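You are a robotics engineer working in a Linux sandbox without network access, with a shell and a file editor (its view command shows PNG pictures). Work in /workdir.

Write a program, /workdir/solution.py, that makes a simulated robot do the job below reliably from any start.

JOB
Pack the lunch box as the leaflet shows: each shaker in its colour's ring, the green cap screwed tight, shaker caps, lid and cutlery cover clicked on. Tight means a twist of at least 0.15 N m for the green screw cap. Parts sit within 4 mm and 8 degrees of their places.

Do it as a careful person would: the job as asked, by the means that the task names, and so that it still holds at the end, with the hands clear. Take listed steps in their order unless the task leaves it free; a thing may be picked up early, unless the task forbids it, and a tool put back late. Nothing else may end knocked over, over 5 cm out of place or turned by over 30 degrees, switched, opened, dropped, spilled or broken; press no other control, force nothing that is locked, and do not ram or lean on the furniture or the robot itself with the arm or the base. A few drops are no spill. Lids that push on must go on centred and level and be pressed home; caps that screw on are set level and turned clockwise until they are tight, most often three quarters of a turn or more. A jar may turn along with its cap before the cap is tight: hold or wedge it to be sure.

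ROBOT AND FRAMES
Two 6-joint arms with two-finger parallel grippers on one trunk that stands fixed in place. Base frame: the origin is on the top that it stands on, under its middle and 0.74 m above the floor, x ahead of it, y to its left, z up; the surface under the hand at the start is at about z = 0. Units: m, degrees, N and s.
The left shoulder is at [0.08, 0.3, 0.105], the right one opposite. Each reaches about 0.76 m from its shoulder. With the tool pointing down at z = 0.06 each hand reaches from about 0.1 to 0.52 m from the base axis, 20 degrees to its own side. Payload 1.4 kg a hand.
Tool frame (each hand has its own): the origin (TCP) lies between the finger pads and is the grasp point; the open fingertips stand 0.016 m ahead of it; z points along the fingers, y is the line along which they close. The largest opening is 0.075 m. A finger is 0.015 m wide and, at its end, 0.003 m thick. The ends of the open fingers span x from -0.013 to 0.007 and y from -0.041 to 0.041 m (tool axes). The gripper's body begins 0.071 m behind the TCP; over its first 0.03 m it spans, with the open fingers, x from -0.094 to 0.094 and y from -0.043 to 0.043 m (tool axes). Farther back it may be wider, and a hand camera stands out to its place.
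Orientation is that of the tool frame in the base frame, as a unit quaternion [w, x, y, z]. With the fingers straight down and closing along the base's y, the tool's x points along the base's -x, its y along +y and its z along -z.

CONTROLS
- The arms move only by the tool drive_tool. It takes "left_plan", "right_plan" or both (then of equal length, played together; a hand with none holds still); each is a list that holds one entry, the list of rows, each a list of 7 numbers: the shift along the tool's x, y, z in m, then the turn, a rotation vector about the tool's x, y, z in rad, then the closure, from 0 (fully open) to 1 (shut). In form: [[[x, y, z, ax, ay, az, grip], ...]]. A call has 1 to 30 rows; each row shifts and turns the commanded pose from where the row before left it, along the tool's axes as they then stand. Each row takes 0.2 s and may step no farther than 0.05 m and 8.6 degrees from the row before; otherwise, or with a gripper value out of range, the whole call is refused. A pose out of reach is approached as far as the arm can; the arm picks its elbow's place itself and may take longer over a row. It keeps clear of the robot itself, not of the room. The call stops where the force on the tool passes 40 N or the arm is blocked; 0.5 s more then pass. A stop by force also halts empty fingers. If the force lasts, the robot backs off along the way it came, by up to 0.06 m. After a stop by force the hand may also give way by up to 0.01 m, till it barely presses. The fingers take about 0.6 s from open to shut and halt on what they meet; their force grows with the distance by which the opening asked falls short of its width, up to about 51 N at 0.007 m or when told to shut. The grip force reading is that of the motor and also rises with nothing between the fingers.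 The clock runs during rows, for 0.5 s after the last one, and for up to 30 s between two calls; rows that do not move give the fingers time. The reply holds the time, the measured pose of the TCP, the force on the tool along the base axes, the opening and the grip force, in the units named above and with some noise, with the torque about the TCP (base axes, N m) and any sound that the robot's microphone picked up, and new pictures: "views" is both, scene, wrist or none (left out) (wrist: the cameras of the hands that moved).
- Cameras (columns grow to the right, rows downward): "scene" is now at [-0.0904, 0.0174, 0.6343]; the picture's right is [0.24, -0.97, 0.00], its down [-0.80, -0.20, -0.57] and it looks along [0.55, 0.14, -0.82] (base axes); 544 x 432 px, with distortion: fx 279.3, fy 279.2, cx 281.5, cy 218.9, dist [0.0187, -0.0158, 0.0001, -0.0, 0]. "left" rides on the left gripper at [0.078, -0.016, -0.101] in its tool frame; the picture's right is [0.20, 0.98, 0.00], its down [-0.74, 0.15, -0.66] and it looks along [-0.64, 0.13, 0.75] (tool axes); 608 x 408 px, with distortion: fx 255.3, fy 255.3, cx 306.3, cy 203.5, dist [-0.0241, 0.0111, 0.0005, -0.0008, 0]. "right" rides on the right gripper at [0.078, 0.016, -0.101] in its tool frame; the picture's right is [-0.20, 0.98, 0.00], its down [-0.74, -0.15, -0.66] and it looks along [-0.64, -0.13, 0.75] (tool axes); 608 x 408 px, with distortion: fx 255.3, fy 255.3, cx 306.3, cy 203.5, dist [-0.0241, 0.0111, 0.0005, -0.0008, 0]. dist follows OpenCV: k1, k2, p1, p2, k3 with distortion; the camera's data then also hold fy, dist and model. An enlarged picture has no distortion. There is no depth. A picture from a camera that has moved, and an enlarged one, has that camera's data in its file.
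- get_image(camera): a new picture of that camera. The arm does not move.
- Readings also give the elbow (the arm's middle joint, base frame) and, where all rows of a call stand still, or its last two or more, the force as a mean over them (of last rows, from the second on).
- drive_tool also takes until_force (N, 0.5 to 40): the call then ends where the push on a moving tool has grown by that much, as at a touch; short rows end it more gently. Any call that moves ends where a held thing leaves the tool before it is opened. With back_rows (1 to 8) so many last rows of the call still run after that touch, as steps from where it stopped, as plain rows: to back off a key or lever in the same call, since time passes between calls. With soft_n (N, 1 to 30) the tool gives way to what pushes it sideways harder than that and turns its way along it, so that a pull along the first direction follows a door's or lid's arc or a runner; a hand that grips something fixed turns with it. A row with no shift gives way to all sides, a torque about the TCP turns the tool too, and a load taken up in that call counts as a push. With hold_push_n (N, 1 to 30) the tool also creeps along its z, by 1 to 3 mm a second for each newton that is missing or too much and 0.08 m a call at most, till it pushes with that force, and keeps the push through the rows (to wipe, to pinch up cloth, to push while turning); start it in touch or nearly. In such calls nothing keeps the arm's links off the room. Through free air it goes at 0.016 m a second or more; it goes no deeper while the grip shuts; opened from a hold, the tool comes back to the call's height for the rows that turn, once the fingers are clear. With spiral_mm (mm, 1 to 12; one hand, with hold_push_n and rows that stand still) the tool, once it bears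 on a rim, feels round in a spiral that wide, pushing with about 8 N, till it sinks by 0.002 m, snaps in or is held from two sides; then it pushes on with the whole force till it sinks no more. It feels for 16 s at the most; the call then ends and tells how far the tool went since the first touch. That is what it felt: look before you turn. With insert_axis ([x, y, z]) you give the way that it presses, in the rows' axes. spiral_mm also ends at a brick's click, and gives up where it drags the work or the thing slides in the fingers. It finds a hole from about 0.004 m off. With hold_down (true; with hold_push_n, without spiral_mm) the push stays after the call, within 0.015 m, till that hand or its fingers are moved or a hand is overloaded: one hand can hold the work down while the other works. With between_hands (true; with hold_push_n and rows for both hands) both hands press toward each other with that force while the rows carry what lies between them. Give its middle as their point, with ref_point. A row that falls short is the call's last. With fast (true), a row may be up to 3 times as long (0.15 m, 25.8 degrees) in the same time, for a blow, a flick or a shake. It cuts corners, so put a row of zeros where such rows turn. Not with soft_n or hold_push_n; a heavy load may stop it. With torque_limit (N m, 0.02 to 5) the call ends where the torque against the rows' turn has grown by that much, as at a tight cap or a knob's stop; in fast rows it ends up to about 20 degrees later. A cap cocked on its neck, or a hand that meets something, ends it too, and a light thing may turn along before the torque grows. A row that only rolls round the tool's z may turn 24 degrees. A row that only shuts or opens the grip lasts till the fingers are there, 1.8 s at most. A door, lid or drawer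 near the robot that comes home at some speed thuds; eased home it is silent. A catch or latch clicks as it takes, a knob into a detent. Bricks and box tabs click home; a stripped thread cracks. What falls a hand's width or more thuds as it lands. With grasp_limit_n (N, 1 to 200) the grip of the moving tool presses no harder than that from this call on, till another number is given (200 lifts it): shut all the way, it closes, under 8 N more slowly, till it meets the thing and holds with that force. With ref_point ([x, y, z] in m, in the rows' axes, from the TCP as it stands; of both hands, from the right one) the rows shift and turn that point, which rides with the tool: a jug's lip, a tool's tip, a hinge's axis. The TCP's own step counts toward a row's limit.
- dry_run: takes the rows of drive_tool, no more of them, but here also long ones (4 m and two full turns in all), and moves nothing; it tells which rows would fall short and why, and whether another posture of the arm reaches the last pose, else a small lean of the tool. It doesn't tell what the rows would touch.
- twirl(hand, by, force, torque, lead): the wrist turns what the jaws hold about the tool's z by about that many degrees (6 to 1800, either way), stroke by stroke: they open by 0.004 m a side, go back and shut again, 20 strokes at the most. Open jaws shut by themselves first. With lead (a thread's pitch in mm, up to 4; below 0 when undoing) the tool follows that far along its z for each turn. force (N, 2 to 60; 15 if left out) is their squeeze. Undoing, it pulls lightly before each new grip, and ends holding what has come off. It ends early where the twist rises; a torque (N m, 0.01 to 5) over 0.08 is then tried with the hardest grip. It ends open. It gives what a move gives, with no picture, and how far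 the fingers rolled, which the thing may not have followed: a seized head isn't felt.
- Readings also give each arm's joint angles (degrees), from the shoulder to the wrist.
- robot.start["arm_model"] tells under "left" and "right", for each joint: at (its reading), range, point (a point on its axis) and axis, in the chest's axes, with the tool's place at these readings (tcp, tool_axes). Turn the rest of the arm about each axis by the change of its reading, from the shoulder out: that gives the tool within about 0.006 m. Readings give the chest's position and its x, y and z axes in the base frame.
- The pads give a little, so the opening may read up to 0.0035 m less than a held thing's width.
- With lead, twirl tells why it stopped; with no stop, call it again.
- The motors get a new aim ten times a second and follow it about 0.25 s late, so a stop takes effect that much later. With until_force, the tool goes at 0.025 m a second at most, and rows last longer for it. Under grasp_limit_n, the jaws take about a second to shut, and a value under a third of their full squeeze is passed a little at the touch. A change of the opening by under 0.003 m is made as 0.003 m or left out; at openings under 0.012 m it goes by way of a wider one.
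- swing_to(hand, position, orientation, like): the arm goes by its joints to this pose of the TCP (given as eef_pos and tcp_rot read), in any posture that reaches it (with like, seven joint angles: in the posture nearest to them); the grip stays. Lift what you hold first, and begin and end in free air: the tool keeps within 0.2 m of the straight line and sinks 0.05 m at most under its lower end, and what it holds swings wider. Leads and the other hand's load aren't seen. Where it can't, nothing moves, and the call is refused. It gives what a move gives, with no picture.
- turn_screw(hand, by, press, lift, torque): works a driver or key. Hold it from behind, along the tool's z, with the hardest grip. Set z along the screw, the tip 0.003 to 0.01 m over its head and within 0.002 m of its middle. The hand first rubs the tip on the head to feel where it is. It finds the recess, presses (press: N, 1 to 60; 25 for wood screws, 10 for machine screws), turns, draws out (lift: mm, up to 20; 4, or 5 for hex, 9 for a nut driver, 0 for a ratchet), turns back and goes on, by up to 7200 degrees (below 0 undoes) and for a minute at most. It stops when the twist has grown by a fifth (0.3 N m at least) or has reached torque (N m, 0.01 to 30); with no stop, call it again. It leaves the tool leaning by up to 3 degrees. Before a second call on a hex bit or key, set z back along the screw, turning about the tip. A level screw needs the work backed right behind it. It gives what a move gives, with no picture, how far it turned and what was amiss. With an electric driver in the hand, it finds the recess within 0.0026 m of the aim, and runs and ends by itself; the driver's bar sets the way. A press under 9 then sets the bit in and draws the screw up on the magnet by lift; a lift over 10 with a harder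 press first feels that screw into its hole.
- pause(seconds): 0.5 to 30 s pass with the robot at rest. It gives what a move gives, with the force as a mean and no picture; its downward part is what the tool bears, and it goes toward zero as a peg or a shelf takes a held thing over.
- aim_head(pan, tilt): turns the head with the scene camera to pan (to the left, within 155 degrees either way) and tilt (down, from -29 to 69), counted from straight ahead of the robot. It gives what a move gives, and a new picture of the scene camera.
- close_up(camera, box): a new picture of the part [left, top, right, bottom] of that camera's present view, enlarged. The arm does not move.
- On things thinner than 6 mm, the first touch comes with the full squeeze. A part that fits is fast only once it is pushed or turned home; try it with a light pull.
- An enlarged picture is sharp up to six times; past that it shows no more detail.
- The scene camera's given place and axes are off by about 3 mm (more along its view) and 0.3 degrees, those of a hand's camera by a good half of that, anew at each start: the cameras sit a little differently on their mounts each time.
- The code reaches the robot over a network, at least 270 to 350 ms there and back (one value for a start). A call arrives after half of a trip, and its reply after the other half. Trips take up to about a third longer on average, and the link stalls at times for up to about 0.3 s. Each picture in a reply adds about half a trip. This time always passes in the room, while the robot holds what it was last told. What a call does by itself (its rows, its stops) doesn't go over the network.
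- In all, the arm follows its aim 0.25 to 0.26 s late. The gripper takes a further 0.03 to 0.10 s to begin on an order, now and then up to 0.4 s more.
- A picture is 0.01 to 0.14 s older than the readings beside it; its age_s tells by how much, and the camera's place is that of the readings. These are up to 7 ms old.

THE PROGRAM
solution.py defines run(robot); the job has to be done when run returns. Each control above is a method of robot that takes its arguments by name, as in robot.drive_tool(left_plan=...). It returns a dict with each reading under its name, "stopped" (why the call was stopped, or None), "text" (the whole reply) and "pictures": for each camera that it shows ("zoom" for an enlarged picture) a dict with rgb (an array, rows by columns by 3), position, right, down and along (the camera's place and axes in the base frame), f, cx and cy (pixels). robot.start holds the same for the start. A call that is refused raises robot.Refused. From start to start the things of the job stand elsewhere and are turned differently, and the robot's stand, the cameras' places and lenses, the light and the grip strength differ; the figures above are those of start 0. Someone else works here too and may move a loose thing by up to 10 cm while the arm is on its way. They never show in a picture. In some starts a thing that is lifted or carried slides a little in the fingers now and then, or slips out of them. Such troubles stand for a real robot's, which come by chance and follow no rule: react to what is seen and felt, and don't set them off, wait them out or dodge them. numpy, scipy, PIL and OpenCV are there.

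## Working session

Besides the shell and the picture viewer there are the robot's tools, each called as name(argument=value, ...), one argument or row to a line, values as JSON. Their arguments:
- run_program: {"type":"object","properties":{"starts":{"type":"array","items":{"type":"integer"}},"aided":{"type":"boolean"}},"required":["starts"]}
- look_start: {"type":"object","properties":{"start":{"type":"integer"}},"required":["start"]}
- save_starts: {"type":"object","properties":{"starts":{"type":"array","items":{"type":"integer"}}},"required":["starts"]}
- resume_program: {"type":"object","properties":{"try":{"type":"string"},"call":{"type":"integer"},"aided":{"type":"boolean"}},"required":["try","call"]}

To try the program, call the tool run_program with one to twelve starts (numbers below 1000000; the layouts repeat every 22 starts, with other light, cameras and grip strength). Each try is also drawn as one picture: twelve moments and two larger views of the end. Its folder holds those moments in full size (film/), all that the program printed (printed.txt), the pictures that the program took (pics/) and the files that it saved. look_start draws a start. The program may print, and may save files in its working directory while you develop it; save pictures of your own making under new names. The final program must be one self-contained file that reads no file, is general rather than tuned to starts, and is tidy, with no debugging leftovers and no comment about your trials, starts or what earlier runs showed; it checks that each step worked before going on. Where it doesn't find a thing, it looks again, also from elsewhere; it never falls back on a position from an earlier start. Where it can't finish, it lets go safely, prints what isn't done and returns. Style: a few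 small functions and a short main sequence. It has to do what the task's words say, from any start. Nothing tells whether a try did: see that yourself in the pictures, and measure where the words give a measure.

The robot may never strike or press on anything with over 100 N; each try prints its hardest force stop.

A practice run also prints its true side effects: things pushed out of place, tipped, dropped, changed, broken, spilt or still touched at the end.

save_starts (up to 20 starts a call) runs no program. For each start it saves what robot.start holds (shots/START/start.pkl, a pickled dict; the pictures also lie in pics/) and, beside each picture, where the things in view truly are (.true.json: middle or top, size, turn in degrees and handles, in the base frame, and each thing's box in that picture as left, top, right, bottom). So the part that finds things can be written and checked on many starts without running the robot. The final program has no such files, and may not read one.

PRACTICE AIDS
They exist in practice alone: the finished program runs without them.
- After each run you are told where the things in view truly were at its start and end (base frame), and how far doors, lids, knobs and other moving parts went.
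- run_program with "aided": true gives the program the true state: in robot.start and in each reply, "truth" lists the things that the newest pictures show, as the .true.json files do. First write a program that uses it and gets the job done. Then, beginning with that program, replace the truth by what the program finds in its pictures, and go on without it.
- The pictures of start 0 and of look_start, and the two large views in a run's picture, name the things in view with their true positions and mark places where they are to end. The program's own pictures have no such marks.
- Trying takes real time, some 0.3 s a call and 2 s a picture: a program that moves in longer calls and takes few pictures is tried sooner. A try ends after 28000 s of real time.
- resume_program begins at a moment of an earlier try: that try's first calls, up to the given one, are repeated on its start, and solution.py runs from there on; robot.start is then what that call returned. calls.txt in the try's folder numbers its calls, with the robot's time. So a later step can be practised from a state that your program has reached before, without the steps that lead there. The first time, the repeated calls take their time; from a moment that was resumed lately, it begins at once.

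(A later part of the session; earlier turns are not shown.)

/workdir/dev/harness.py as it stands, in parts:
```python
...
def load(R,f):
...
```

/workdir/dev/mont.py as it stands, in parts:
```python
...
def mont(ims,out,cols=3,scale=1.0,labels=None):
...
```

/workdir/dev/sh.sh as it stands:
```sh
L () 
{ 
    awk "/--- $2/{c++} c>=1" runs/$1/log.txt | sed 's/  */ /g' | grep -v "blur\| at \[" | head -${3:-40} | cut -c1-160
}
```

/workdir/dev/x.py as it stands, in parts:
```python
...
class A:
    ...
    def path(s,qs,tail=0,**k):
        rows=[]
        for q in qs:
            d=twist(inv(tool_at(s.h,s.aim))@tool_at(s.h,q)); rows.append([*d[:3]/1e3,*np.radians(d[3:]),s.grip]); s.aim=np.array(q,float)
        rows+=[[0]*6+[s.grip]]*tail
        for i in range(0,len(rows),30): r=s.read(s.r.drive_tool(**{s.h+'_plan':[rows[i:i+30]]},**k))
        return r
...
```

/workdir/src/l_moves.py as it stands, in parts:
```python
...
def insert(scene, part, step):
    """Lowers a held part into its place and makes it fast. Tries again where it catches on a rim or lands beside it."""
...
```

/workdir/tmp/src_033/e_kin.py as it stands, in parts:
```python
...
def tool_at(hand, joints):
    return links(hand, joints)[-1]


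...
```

```bash
cd /workdir; source dev/sh.sh; L 035_start149 "frittata 2" 10; L 035_start146 "frittata 1" 26;  L 035_start144 "frittata 2" 12; echo; cat runs/03[35]*/log.txt | grep "grasp fri\|grasp toma" | awk '{print $2, $NF}' | sort -k1,1 -k2,2n | awk '{a[$1]=a[$1]" "$2} END{for(k in a) print k,a[k]}'; grep -il "dent\b\|dented\|spoil\|crush" runs/*/printed.txt runs/*/log.txt | head
```

```text
--- frittata 2 # 217
plan frittata 2 4.0 ('left', 0.0) None 0.1 3.9
 locate frittata 2 0.85 125 [ 0.4 0.2 5.5 -0.1 4.3 -1. ]
 locate frittata 2 0.93 445 [-2.5 0.7 2.6 -0.5 8. -0.9]
 locate frittata 2 0.92 445 [ 0.1 0.1 0. -0.1 0.1 -0. ]
 settle 0 1.1 [ 0.3 -0.6 -0.3]
 clasp 0.7 45.0 6.0
 grasp frittata 2 [ 0.5 -0.7 0.9 0.1 0.3 -0.1] opening 45.0 43 6.0
#234 STOP stopped in row 12 (left hand): the held thing left the tool; the commanded pose is now the measured one

--- frittata 1 # 164
plan frittata 1 5.5 ('left', 12.0) None 1.4 4.4
 locate frittata 1 0.92 130 [-1. -0.2 6.9 6.2 1.4 2.1]
 locate frittata 1 0.99 400 [-1.8 0.6 1.2 1.1 3.3 0.9]
 settle 0 0.8 [ 1.5 -0.1 2.9]
#176 STOP stopped in row 3 (left hand): the held thing left the tool; the commanded pose is now the measured one
 clasp 0.7 42.4 2.2
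 grasp frittata 1 [ 1. -0.1 3.2 -0.6 0.4 -0.1] opening 42.4 43 2.2
#179 STOP stopped in row 1 (left hand): the held thing left the tool; the commanded pose is now the measured one

Trouble: the frittata 1 has slipped out
--- frittata 1 # 181
plan frittata 1 4.9 ('left', 12.0) None 1.2 4.4
 locate frittata 1 0.9 130 [-4. 2.6 4.4 7. 1.2 3.7]
 locate frittata 1 1.0 400 [-0.3 0.4 -0. 0.1 -0. -0. ]
 settle 0 1.0 [0.8 0. 4.7]
 clasp 0.7 41.6 2.6
 grasp frittata 1 [ 0.9 0.3 5.1 -0.4 0.3 0.1] opening 41.6 43 2.6
 in hand frittata 1 0.97 294 [-2.5 0.4 0.2 -1.5 0.3 0.3]
 locate box 0.93 782 [-1.1 -1.1 -0.4 0. -0.1 0.1]
 settle 0 0.8 [ 0.2 -0.5 -0.4]
 down [-0.3 -0.5 0.4 0. 0. 0.1] [0.3 0.5 0.4]
 astray 0.82 0.97 [-0.1 1.3 0.7] [-0.3 -0.9 -0.3 -0. -0.1 -0. ]
 locate box 0.93 840 [-0.2 0.2 0. -0.1 -0. -0. ]
 verify frittata 1 0.98 122 [-2. -1.9 -1.1 -0.1 -0.4 1.3] [2. 1.9]
 TRUE [-77.5 -34.3 4. 1. ] tilt 0 top 34
--- frittata 2 # 212
plan frittata 2 4.0 ('left', 0.0) None 0.0 3.9
 locate frittata 2 0.76 115 [ 1.7 -0.8 -0.9 -3.5 0.6 0.5]
 locate frittata 2 0.89 445 [-0.5 0.8 0.5 2.6 1.9 -1.3]
 settle 0 1.0 [-0.3 0.5 -0.1]
 clasp 0.7 41.9 6.1
 grasp frittata 2 [ 0.5 0.5 0.8 -0.1 0.1 0.2] opening 41.9 43 6.1
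 in hand frittata 2 0.99 295 [-1.2 0.1 1.7 0.7 -0.5 0.1]
 locate box 0.84 723 [ 0.1 -0.3 -0.6 0. 0.1 -0.1]
 settle 0 3.0 [-0.1 1.9 -0.6]
 down [ 0.1 2. 0.7 0.2 -0.2 -0.2] [-0.1 -2. 0.7]
 astray 0.83 0.9 [ 1.1 -2. 0.1] [-0.4 0.9 0.1 0.1 0.1 0.2]

frittata  0.1 2.2 2.2 2.4 2.6 2.6 2.8 2.8 2.9 2.9 2.9 3.1 3.2 3.2 3.6 3.6 3.7 4.0 4.3 4.3 4.4 4.5 4.6 4.6 4.6 4.7 4.7 4.8 4.8 4.9 5.0 5.0 5.0 5.1 5.1 5.2 5.2 5.2 5.3 5.3 5.6 5.6 5.6 5.7 5.7 5.8 5.8 5.8 6.0 6.1 6.2 6.2 6.9 7.2
tomato  2.0 2.1 2.4 2.4 2.5 2.5 2.6 2.7 2.8 2.9 3.0 3.1 3.3 3.3 3.5 3.5 3.5 3.6 3.7 3.7 3.7 3.8 3.9 3.9 4.0 4.0 4.1 4.2 4.2 4.3 4.4 4.4 4.4 4.5 4.5 4.5 4.6 4.6 4.7 4.8 4.8 4.8 4.8 4.9 4.9 5.1 5.1 5.2 5.3 5.5 5.5 5.5 6.0 6.2 6.5 6.5
```

```bash
cd /workdir; cat > dev/pic.py <<'E'
"""pic.py RUN call...: the pictures taken at (or first after) these calls, side by side in tmp/a.png."""
import sys,pickle,glob,os; sys.path.insert(0,'/workdir/dev')
from mont import mont
run='/workdir/runs/'+sys.argv[1]; L=pickle.load(open(run+'/log.pkl','rb'))
P=[c for c in L if c[1] in('get_image','close_up','aim_head')]
F=sorted(glob.glob(run+'/pics/*.png'),key=lambda f:int(os.path.basename(f).split('_')[0]))[-len(P):]
K=[[i for i,c in enumerate(P) if c[0]>=int(n)][0] for n in sys.argv[2:]]
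mont([F[k] for k in K],'/workdir/tmp/a.png',min(len(K),3),0.85,[P[k][0] for k in K])
E
python3 - <<'E'
import pickle,numpy as np
L=pickle.load(open('/workdir/runs/035_start144/log.pkl','rb'))
for c in L:
    if 370<=c[0]<=381: r=c[3]; print(c[0],c[1],r.get('left_eef_pos'),r.get('left_contact_force'),r.get('left_moment'),r.get('left_joint angles'))
E
python3 dev/pic.py 035_start144 366 373 375
```

```text
370 drive_tool [0.4958, 0.1471, 0.0359] [0.6, -0.6, 0.4] [0.0, 0.04, -0.02] [24.5, 44.3, 0.0, 63.4, 72.8, 89.3, -97.9]
371 drive_tool [0.4933, 0.1486, 0.0252] [1.4, -1.3, 0.4] [-0.01, 0.04, -0.01] [24.5, 44.3, 0.0, 65.9, 70.8, 89.3, -97.9]
372 drive_tool [0.4937, 0.1486, 0.025] [1.4, -0.7, 1.6] [0.01, 0.09, 0.05] [24.4, 44.3, 0.0, 65.9, 70.7, 89.3, -97.9]
373 drive_tool [0.4931, 0.1491, 0.0222] [0.1, -0.2, 2.0] [-0.01, 0.04, 0.11] [24.4, 44.2, 0.0, 66.6, 70.1, 89.3, -97.9]
374 drive_tool [0.4898, 0.1506, 0.0542] [-0.5, 0.6, -3.0] [0.01, -0.01, 0.02] [24.4, 43.9, 0.0, 59.8, 78.2, 89.3, -98.0]
375 drive_tool [0.2775, 0.3315, 0.0721] [0.6, 0.4, 0.1] [-0.06, 0.04, -0.06] [0.3, -3.4, 0.0, 120.1, 64.8, 89.2, -52.8]
376 get_image None None None None
377 close_up None None None None
378 drive_tool [0.2782, 0.331, 0.0696] [0.2, 1.2, -0.1] [-0.01, 0.03, -0.02] [0.4, -3.3, 0.0, 120.6, 64.0, 89.3, -52.6]
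379 drive_tool [0.2782, 0.332, 0.0709] [-0.6, 0.4, 0.4] [-0.02, 0.05, -0.01] [0.1, -3.0, 0.0, 120.1, 64.6, 89.1, -53.1]
380 drive_tool [0.276, 0.3328, 0.0626] [1.5, -2.0, 20.7] [-0.27, 0.34, 0.02] [0.7, -3.4, 0.0, 122.4, 62.2, 90.2, -52.1]
381 drive_tool [0.2755, 0.3329, 0.0636] [0.3, -0.2, 0.9] [-0.09, 0.03, 0.01] [0.6, -3.6, 0.0, 122.4, 62.4, 90.2, -52.1]
```

View /workdir/tmp/a.png

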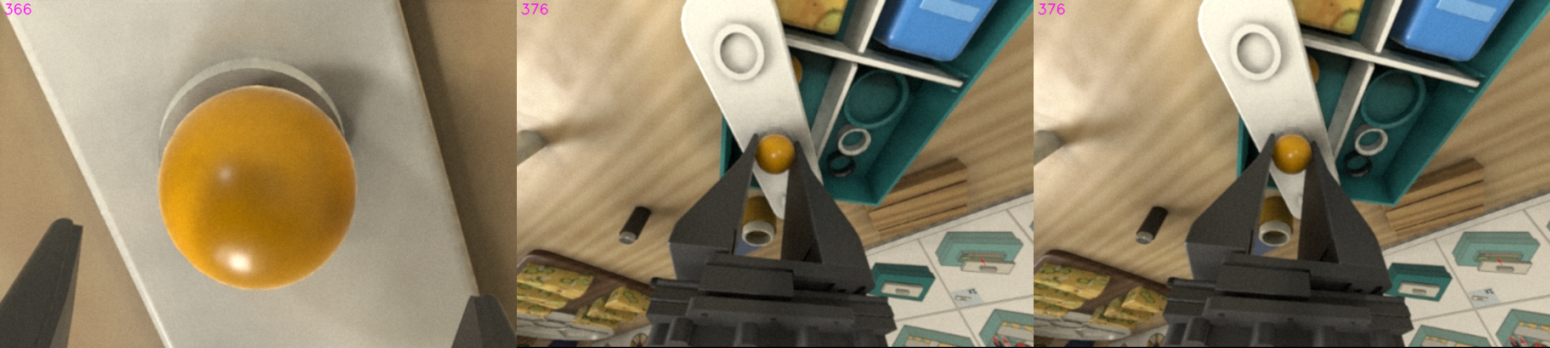

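```bash
cd /workdir; cat > tmp/sink.py <<'E'
import sys; sys.path.insert(0,'dev')
from lib import *
rows=[]
for d in sorted(glob.glob('runs/035_*')):
    L={c[0]:c for c in pickle.load(open(d+'/log.pkl','rb'))}; lags=pickle.load(open(d+'/lags.pkl','rb')); prev={}
    for n,hand,before,after,aim,goal,sense,_,push,cnt in lags:
        P=np.array(L[n][2][hand+'_plan'][0]); cl=P[-1,6]
        if hand in prev and cl>prev[hand]+.03 and abs(P[:,:6]).max()<.0004 and not push and not L[n][3]['stopped']:
            z=lambda j:tool_at(hand,j)[2,3]
            rows.append((z(aim)-z(before),z(after)-z(before),L[n][2]['grasp_limit_n'],*(aim-before),*(after-before),z(before)))
        prev[hand]=cl
R=np.array(rows); R=R[R[:,-1]<60]
print(len(R),'lead',R[:,0].mean().round(1),R[:,0].std().round(1),'moved',R[:,1].mean().round(1),R[:,1].std().round(1),np.corrcoef(R[:,0],R[:,1])[0,1].round(2))
for f in(3,15,25,50): m=R[:,2]==f; print(f,m.sum(),R[m,0].mean().round(1),np.percentile(R[m,1],[5,25,50,75,95]).round(1))
for j in range(6): print(j,np.polyfit(R[:,3+j],R[:,9+j],1).round(2),R[:,3+j].mean().round(2),R[:,9+j].mean().round(2),R[:,9+j].std().round(2))
E
python3 tmp/sink.py; cat > dev/acc.py <<'E'
import sys,re,glob,numpy as np
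NOM={'frittata 1':(-81.5,-35.75),'frittata 2':(-30.5,-35.75),'ice pack':(-55.75,35.75),'spoon':(0,13.3),'fork':(0,-13.3),'tomato 1':(88.7,-35.75),'tomato 2':(22.9,-35.75),'tomato 3':(55.8,-35.75)}
out={}
for d in sorted(sum((glob.glob('/workdir/runs/%s_*'%r) for r in sys.argv[1:]),[])):
    V=None;A=None
    for l in open(d+'/log.txt'):
        num=lambda s:np.array(s.replace(',',' ').split(),float)
        if l.startswith('---'): name=l[4:l.index('#')].strip()
        if 'verify '+(name if 'name' in dir() else '#') in l: V=num(re.findall(r'\[(.*?)\]',l)[-1])
        if l.startswith('  TRUE [') and name in NOM: out.setdefault(name.rstrip(' 12 3'),[]).append((num(re.findall(r'\[(.*?)\]',l)[0])[:2]-NOM[name],V,d[-3:]))
for n,L in out.items():
    T=np.array([t for t,v,_ in L]); V=np.array([v for t,v,_ in L])
    print(n,len(T),'true mean',T.mean(0).round(1),'sd',T.std(0).round(1),'| seen-true mean',(V-T).mean(0).round(1),'sd',(V-T).std(0).round(1),'worst',[(s,*t.round(1).tolist(),*v.tolist()) for t,v,s in sorted(L,key=lambda x:-np.linalg.norm(x[0]))[:4]])
E
python3 dev/acc.py 033 035
```

```text
249 lead -4.8 6.5 moved -0.6 0.9 0.52
3 56 -5.5 [-2.7 -1.8 -0.8 -0.2  0.2]
15 9 -6.7 [-2.3 -2.  -1.3 -0.5 -0.1]
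25 48 -6.5 [-2.6 -1.5 -0.9 -0.2  0.1]
50 136 -3.8 [-1.4 -0.3 -0.1  0.2  0.5]
0 [ 0.21 -0.  ] -0.03 -0.01 0.09
1 [ 0.09 -0.03] 0.63 0.03 0.14
2 [0.2  0.04] 0.31 0.1 0.24
3 [ 0.2  -0.04] -0.43 -0.13 0.21
4 [0.13 0.01] 0.13 0.03 0.15
5 [0.21 0.02] 0.2 0.07 0.15
frittata 40 true mean [ 0.4 -0.2] sd [1.2 1.3] | seen-true mean [ 0.1 -0.3] sd [0.7 0.6] worst [('146', 4.0, 1.5, 2.0, 1.9), ('140', 2.5, -2.2, 2.7, -1.6), ('123', 1.4, -2.8, 0.9, -2.3), ('123', 0.0, -2.9, 0.7, -2.0)]
ice pack 18 true mean [ 0.5 -0.3] sd [0.9 1.4] | seen-true mean [0.4 0. ] sd [0.8 0.6] worst [('111', 0.4, -2.9, 0.7, -1.3), ('144', 0.4, -2.5, 1.1, -1.5), ('112', 2.0, -1.0, 1.0, -1.6), ('139', 2.1, -0.6, 3.0, -0.6)]
tomato 54 true mean [ 0.4 -0.2] sd [0.7 0.7] | seen-true mean [-0.4 -0.2] sd [0.7 0.5] worst [('148', -1.9, -0.2, -1.0, -0.5), ('129', 0.3, -1.9, -0.0, -1.3), ('123', 1.7, -0.8, 0.9, -1.0), ('123', 1.4, -1.1, 0.2, -1.1)]
spoon 17 true mean [ 0.  -0.2] sd [1.2 0.8] | seen-true mean [-0.   0.2] sd [1.2 0.4] worst [('140', 2.0, -1.3, -0.6, -1.2), ('148', -2.0, 0.7, -0.7, 1.0), ('138', -1.5, -1.4, 2.1, -1.2), ('113', -1.5, 0.9, -1.0, 1.4)]
fork 16 true mean [0.1 0.4] sd [1.1 0.9] | seen-true mean [-0.5 -0.2] sd [0.9 0.5] worst [('138', -2.7, 1.1, -1.8, 0.8), ('141', 2.0, 0.3, 0.2, 0.1), ('146', 0.6, 1.9, 0.1, 1.4), ('123', 1.2, -1.5, -1.0, -0.6)]
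```

```bash
cd /workdir; ls; ls src dev; wc -l src/*; cat src/a_geometry.py src/b_solids.py src/c_parts.py
```

```text
dev
pics
runs
shots
solution.py
src
start0
tmp
dev:
__pycache__
acc.py
at.py
brief.py
build.py
calls.py
ed.py
harness.py
held.py
kin.py
lib.py
mont.py
pic.py
rect.py
replay.py
sh.sh
sv.py
top.py
util.py
wrapper.py
x.py

src:
a_geometry.py
b_solids.py
c_parts.py
d_fit.py
e_kin.py
f_search.py
g_arm.py
h_scene.py
i_route.py
j_calibrate.py
k_plan.py
l_moves.py
m_job.py
    66 src/a_geometry.py
   118 src/b_solids.py
   115 src/c_parts.py
   199 src/d_fit.py
    99 src/e_kin.py
    76 src/f_search.py
   207 src/g_arm.py
   167 src/h_scene.py
   115 src/i_route.py
   113 src/j_calibrate.py
   127 src/k_plan.py
   544 src/l_moves.py
   127 src/m_job.py
  2073 total
"""Packs the lunch box as its leaflet shows. Lengths are in mm, angles in degrees; a pose is a 4 x 4 matrix."""
from collections import namedtuple
from contextlib import suppress
from copy import copy
from functools import cached_property, lru_cache
from itertools import product

import cv2
import numpy as np
from numpy.linalg import inv, norm
from scipy.optimize import least_squares
from scipy.spatial import ConvexHull
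from scipy.spatial.distance import cdist
from scipy.spatial.transform import Rotation

cv2.setNumThreads(1)


# ---------------------------------------------------------------- poses

def pose(shift=(0, 0, 0), turn=(0, 0, 0)):
    """The pose with this shift and this rotation vector."""
    result = np.eye(4)
    result[:3, :3] = cv2.Rodrigues(np.radians(np.asarray(turn, float)))[0]
    result[:3, 3] = shift
    return result


def shift(x=0.0, y=0.0, z=0.0):
    return pose((x, y, z))


def turn(x=0.0, y=0.0, z=0.0):
    return pose(turn=(x, y, z))


def twist(of):
    """The shift and the rotation vector of a pose, as six numbers."""
    return np.r_[of[:3, 3], Rotation.from_matrix(of[:3, :3]).as_rotvec(degrees=True)]


def carried(by, points):
    return np.asarray(points, float) @ by[:3, :3].T + by[:3, 3]


def apart(first, second):
    """How far two poses lie from each other, seen from above."""
    return norm(first[:2, 3] - second[:2, 3])


def heading(vector):
    return np.degrees(np.arctan2(vector[1], vector[0]))


def wrapped(angle, period=360.0):
    return (angle + period / 2) % period - period / 2


def lean(of):
    """The angle between a pose's z axis and the upright."""
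    return np.degrees(np.arccos(np.clip(of[2, 2], -1, 1)))


def level(of, z=None):
    """The upright pose at the same place and with the same heading."""
    return pose((of[0, 3], of[1, 3], of[2, 3] if z is None else z), (0, 0, heading(of[:, 0])))
# ---------------------------------------------------------------- solids

def block(length, width, low, high, x=0.0, y=0.0):
    return np.array([(x + i * length / 2, y + j * width / 2, z) for i in (-1, 1) for j in (-1, 1) for z in (low, high)])


def lathe(profile, x=0.0, y=0.0, sides=24):
    """The points of a round body, from pairs of radius and height."""
    angle = np.arange(sides) * 2 * np.pi / sides
    return np.vstack([np.c_[x + r * np.cos(angle), y + r * np.sin(angle), np.full(sides, z)] for r, z in profile])


def drum(radius, low, high, x=0.0, y=0.0):
    return lathe([(radius, low), (radius, high)], x, y)


def globe(radius):
    return lathe([(radius * np.cos(a), radius * np.sin(a)) for a in np.radians(np.arange(-81, 82, 18))], sides=20)


def rounded(length, width, low, high, radius, x=0.0, y=0.0):
    """A block with all edges rounded."""
    corners = block(length - 2 * radius, width - 2 * radius, low + radius, high - radius, x, y)
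    bulge = lathe([(radius * np.cos(a), radius * np.sin(a)) for a in np.radians([-90, -60, -30, 0, 30, 60, 90])], sides=12)
    return (corners[:, None] + bulge).reshape(-1, 3)


class Solid:
    """A convex body of one colour, less a convex hollow that opens where it meets the body's faces."""

    def __init__(self, colour, points, hollow=None):
        self.colour = colour
        self.points = np.asarray(points, float)
        self.middle = (self.points.min(0) + self.points.max(0)) / 2
        self.radius = norm(self.points - self.middle, axis=1).max()
        hulls = [ConvexHull(p) for p in (points, hollow) if p is not None]
        self.planes = [np.unique(hull.equations.round(5), axis=0) for hull in hulls]
        self.edges = np.concatenate([self._edges(hull) for hull in hulls])
        if hollow is not None:
            outer, inner = self.planes
            self.planes[1] = inner[norm(inner[:, None] - outer, axis=2).min(1) > 1e-3]

    @staticmethod
    def _edges(hull):
        """For each edge: its two ends and the normals of its two faces."""
        face, corner = np.nonzero(hull.neighbors > np.arange(len(hull.neighbors))[:, None])
        ends = [hull.points[hull.simplices[face, (corner + k) % 3]] for k in (1, 2)]
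        normals = [hull.equations[face, :3], hull.equations[hull.neighbors[face, corner], :3]]
        return np.stack(ends + normals, 1)[(normals[0] * normals[1]).sum(1) < 0.9999]

    @staticmethod
    def _span(planes, eye, rays):
        """Where rays enter and leave a convex hull, and the faces there."""
        slope = rays @ planes[:, :3].T
        reach = -(planes[:, :3] @ eye + planes[:, 3]) / np.where(slope == 0, 1e-12, slope)
        enter, leave = np.where(slope < 0, reach, -np.inf), np.where(slope >= 0, reach, np.inf)
        return enter.max(1), leave.min(1), planes[enter.argmax(1), :3], -planes[leave.argmin(1), :3]

    def hit(self, eye, rays):
        """How far unit rays go to this solid (infinite where they miss it), and its normal there."""
        depth, normal = np.full(len(rays), np.inf), np.zeros((len(rays), 3))
        way = self.middle - eye
        near = way @ way - (rays @ way) ** 2 < self.radius ** 2
        if near.any():
            enter, leave, facing, _ = self._span(self.planes[0], eye, rays[near])
            if len(self.planes) > 1:
                first, last, _, inner = self._span(self.planes[1], eye, rays[near])
                through = (first <= enter + 0.01) & (last > enter)
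                enter, facing = np.where(through, last, enter), np.where(through[:, None], inner, facing)
            depth[near], normal[near] = np.where((enter < leave - 0.01) & (enter > 0), enter, np.inf), facing
        return depth, normal

    def distance(self, points):
        """How far points lie outside this solid, at the least."""
        outside = [(points @ planes[:, :3].T + planes[:, 3]).max(-1) for planes in self.planes]
        return outside[0] if len(outside) == 1 else np.maximum(outside[0], -outside[1])

    def rim(self, count):
        """Points round the footprint: their places, their outward normals, and the solid's bottom and top there."""
        corners = self.points[ConvexHull(self.points[:, :2]).vertices, :2]
        sides = np.roll(corners, -1, 0) - corners
        lengths = norm(sides, axis=1)
        ends = np.sqrt(lengths).cumsum()
        mark = (np.arange(count) + 0.5) * ends[-1] / count
        side = np.searchsorted(ends, mark)
        places = corners[side] + sides[side] * (1 - (ends[side] - mark) / np.sqrt(lengths[side]))[:, None]
        normals = sides[side, ::-1] * (1, -1) / lengths[side, None]
        spans = [self._span(self.planes[0], np.r_[point, 0], np.array([[0, 0, 1.0]]))[:2] for point in places - 1.2 * normals]
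        return places, normals, np.array(spans)[..., 0]


def cast(bodies, eye, rays):
    """Traces unit rays to bodies (pairs of solids and pose). Gives depth, colour name and normal for each ray."""
    depth, colour, normal = np.full(len(rays), np.inf), np.full(len(rays), 'wood', 'U8'), np.zeros((len(rays), 3))
    for solids, at in bodies:
        own_eye, own_rays = carried(inv(at), eye), rays @ at[:3, :3]
        for solid in solids:
            reach, facing = solid.hit(own_eye, own_rays)
            nearer = reach < depth
            depth[nearer], colour[nearer], normal[nearer] = reach[nearer], solid.colour, facing[nearer] @ at[:3, :3].T
    return depth, colour, normal


def clearance(points, margins, bodies):
    """For each set of points: how far all of them keep from the table and from the bodies, beyond their margins.
    Those with a small margin, such as the fingertips, may go right down to the table."""
    gaps = points[..., 2] - margins + 8 * (margins < 5)
    low, high = (points - margins[:, None]).min((0, 1)) - 20, (points + margins[:, None]).max((0, 1)) + 20
    for solids, at in bodies:
        for solid in solids:
            corners = carried(at, solid.points)
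            if (corners.min(0) > high).any() or (corners.max(0) < low).any():
                continue
            near = ((points - carried(at, solid.middle)) ** 2).sum(-1) < (solid.radius + margins + 20) ** 2
            if near.any():
                apart = solid.distance(carried(inv(at), points[near])) - np.broadcast_to(margins, near.shape)[near]
                gaps[near] = np.minimum(gaps[near], apart)
    return np.minimum(gaps.min(-1), 20)
# ---------------------------------------------------------------- parts

# For each colour: its tint less that of the table's wood, and how much that varies.
COLOURS = {
    'wood': ((0, 0, 0), (0.45, 0.04, 0.06)),
    'teal': ((-0.5, -0.85, 0.27), (0.6, 0.22, 0.08)),
    'white': ((0.25, -0.12, 0.21), (0.3, 0.04, 0.05)),
    'black': ((-1.3, -0.08, 0.17), (0.3, 0.1, 0.1)),
    'steel': ((-0.27, -0.11, 0.18), (0.2, 0.04, 0.05)),
    'green': ((-0.33, -0.55, -0.65), (0.4, 0.12, 0.2)),
    'orange': ((-0.29, 0.43, -0.58), (0.4, 0.08, 0.2)),
    'tomato': ((-0.33, 0.18, -1.2), (0.4, 0.06, 0.3)),
    'blue': ((-0.15, -0.62, 0.65), (0.4, 0.14, 0.12)),
    'yellow': ((-0.1, 0.02, -0.39), (0.3, 0.1, 0.11)),
    'amber': ((-0.69, 0.1, -0.6), (0.3, 0.05, 0.18)),
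    'slate': ((-0.23, -0.21, 0.47), (0.35, 0.06, 0.06)),
    'walnut': ((-1.0, 0.18, -0.15), (0.3, 0.06, 0.08)),
    'oak': ((-0.4, 0.06, -0.12), (0.3, 0.05, 0.08)),
    'robot': ((-1.2, -0.1, 0.2), (0.4, 0.1, 0.1)),
}
LIGHT = 5  # A grip under so many newtons is one for soft food.


class Kind:
    """A kind of thing, with its origin under its middle and x along its length.

    It looks the same after a turn by `period` (0: round). The first `telling` solids are those to search for, in
    steps of `step`, at the height `foot`; a find needs that `merit`. Each of the `holds` is a heading, a place along
    and across it, and the width there; the fingers cover the heights `pads` and close with `force`."""

    def __init__(self, solids, period, step, telling=1, merit=0.45, foot=0, holds=(), pads=(0, 0), force=50):
        self.solids, self.period, self.step, self.merit, self.foot = solids, period, step, merit, foot
        self.holds, self.pads, self.force, self.soft = holds, pads, force, force < LIGHT
        self.rims = [(solid.colour, *solid.rim(32 // telling)) for solid in solids[:telling]]
        self.hem = np.concatenate([np.c_[places, spans[:, k]] for _, places, _, spans in self.rims for k in (0, 1)])
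        self.points = np.concatenate([solid.points for solid in solids])
        self.radius, self.height = norm(self.points[:, :2], axis=1).max(), self.points[:, 2].max()
        self.thin, self.small = np.ptp(self.points[:, 1]) < 5, self.radius < 55
        self.toppled = shift(z=self.radius) @ turn(y=90) @ shift(z=-self.height / 2)

    @cached_property
    def on_side(self):
        """The kind of thing that a round one is when it has toppled."""
        return Kind([Solid(solid.colour, carried(self.toppled, solid.points)) for solid in self.solids], 360, 3, 2)


def ring(colour, bore, x):
    """A ring on the box's floor, with its lead-in."""
    return [Solid(colour, drum(bore + 3, FLOOR, 11.1, x, ROW), drum(bore, FLOOR, 11.1, x, ROW)),
            Solid(colour, drum(bore + 3, 11.1, 13.3, x, ROW), lathe([(bore, 11.1), (bore + 2.8, 13.3)], x, ROW))]


def slot(angle, wall):
    """The two ribs on a wall of the box that take a divider."""
    profile = ((2, FLOOR), (5, FLOOR), (2, 35.5), (5, 39.5), (4.2, 39.5))
    return [Solid('teal', carried(turn(z=angle), [(x, side * y, z) for x in (wall - 5, wall) for y, z in profile])) for side in (-1, 1)]


def shaker(colour):
    solids = [Solid(colour, drum(10, 0, 35.5)), Solid('steel', lathe([(8.1, 35.5), (8.1, 40.5), (7, 42.7)]))]
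    return Kind(solids, 0, 2.5, 2, holds=[(0, 0, 0, 20)], pads=(19, 35), force=25)


def shaker_cap(colour):
    return Kind([Solid(colour, lathe([(11.9, 0), (11.9, 11.2), (7, 12)]))], 0, 2.5, holds=[(0, 0, 0, 23.8)], pads=(1.5, 11))


def cutlery(colour, head):
    solids = [Solid(colour, rounded(93, 10.2, 0, 8, 2.8, -21)), Solid(colour, head)]
    return Kind(solids, 360, 3, 2, foot=12, holds=[(0, -5, 0, 10), (180, 5, 0, 10)], pads=(2, 8), force=25)


def divider(length, notch, place):
    """It is held toward one end, so that the hand's camera sees that end."""
    solids = [Solid('white', np.r_[block(length, 3, 2, 34), block(length - 4, 3, 0, 36)], block(4, 3, notch, notch + 18))]
    return Kind(solids, 180, 5, foot=6, holds=[(0, place, 0, 3)], pads=(18, 36))


FLOOR, ROW = 3.6, 35.75
POT_X, SALT_X, PEPPER_X, SEATS_X = 28.6, 66.6, 95.3, (88.7, 22.9, 55.8)
BOX = Kind([Solid('teal', block(226, 146, 0, 42), block(220, 140, FLOOR, 42)),
            *ring('white', 10.75, SALT_X), *ring('black', 10.75, PEPPER_X), *ring('teal', 20.75, POT_X),
            *slot(0, 110), *slot(90, 70), *slot(180, 110), *slot(270, 70),
            *(Solid('teal', drum(11, FLOOR, 5.5, x, -ROW), drum(8, FLOOR, 5.5, x, -ROW)) for x in SEATS_X)], 360, 9,
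           holds=[(angle, 25, across, 3) for angle, across in ((0, 71.5), (0, -71.5), (180, 71.5), (180, -71.5))], pads=(26, 42))
LID = Kind([Solid('teal', block(233.5, 153.5, 0, 25)),
            Solid('teal', np.r_[block(149.5, 55.5, 25, 35.8), block(145.3, 51.3, 38, 38)], block(144.5, 50.5, 25, 38)),
            Solid('teal', block(144.5, 2.6, 25, 34.3))], 180, 9, holds=[(0, 0, 0, 55.5)], pads=(27, 38))
COVER = Kind([Solid('white', block(157, 62.6, 0, 9)), Solid('white', block(48.5, 11.4, 9, 20))], 180, 5,
             holds=[(0, 0, 0, 12), (90, 0, 0, 50)], pads=(10.5, 20))
LONG_DIVIDER, SHORT_DIVIDER = divider(219, 18, -55), divider(139, 0, -24)
ICE_PACK = Kind([Solid('blue', rounded(92, 46, 0, 36, 5.7))], 180, 5, holds=[(0, 0, 0, 46)], pads=(19, 33), force=25)
FRITTATA = Kind([Solid('yellow', rounded(42.6, 42.6, 0, 30, 2.7))], 90, 4, holds=[(0, 0, 0, 43)], pads=(13, 28), force=3)
TOMATO = Kind([Solid('tomato', globe(12.3) + (0, 0, 12))], 0, 2.5, holds=[(0, 0, 0, 24)], pads=(7, 18), force=3)
POT = Kind([Solid('amber', drum(20, 0, 34)), Solid('white', lathe([(17.2, 34), (17.2, 42.7), (16, 44)]), drum(14, 34, 44))],
           0, 2.5, 2, holds=[(0, 0, 0, 40)], pads=(18, 34), force=15)
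SALT, PEPPER, WHITE_CAP, BLACK_CAP = shaker('white'), shaker('black'), shaker_cap('white'), shaker_cap('black')
GREEN_CAP = Kind([Solid('green', lathe([(21.2, 0), (21.2, 11.9), (18.5, 15.5)]))], 0, 3, holds=[(0, 0, 0, 43)], pads=(1.5, 12))
SPOON = cutlery('green', lathe([(6, 0.2), (10, 8)]) * (2.24, 1, 1) + (46, 0, 0))
FORK = cutlery('orange', np.r_[block(31.5, 20, 2.5, 5.5, 51.75), block(1, 9, 2.5, 5.5, 25.5)])

LEAFLET = Kind([Solid('teal', carried(turn(y=30), block(0.6, 94.5, 13, 75, -0.3, -150))),
                Solid('white', [(x, y, z) for x, z in ((0, 0), (151, 262), (186, 0)) for y in (-213, 213)])], 360, 8)
BOARD = Kind([Solid('walnut', block(240, 226, 0, 10)), Solid('yellow', block(214, 200, 10, 40))], 180, 9, merit=0.2)
TRAY = Kind([Solid('slate', block(146, 62, 0, 6))], 180, 6)
DISH = Kind([Solid('white', block(163, 46, 0, 6))], 180, 5)
RACK = Kind([Solid('oak', block(100, 15, 0, 19, 0, y)) for y in (-31, -13, 13, 31)], 180, 5)
REST = Kind([Solid('oak', block(10, 86, 0, 12, x)) for x in (-42, 42)], 180, 5)
RACKED = Kind([Solid('white', block(219, 3, 6, 42, 0, 22)), Solid('white', block(139, 3, 6, 42, 0, -22)), *RACK.solids], 360, 5, 2)

THINGS = {'leaflet': LEAFLET, 'box': BOX, 'lid': LID, 'cover': COVER, 'rack': RACK, 'long divider': LONG_DIVIDER,
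          'short divider': SHORT_DIVIDER, 'board': BOARD, 'tray': TRAY, 'dish': DISH, 'ice pack': ICE_PACK,
          'pot': POT, 'frittata 1': FRITTATA, 'frittata 2': FRITTATA, 'tomato 1': TOMATO, 'tomato 2': TOMATO,
          'tomato 3': TOMATO, 'salt shaker': SALT, 'pepper shaker': PEPPER, 'green cap': GREEN_CAP, 'white cap': WHITE_CAP,
          'black cap': BLACK_CAP, 'spoon': SPOON, 'fork': FORK, 'rest': REST}
```

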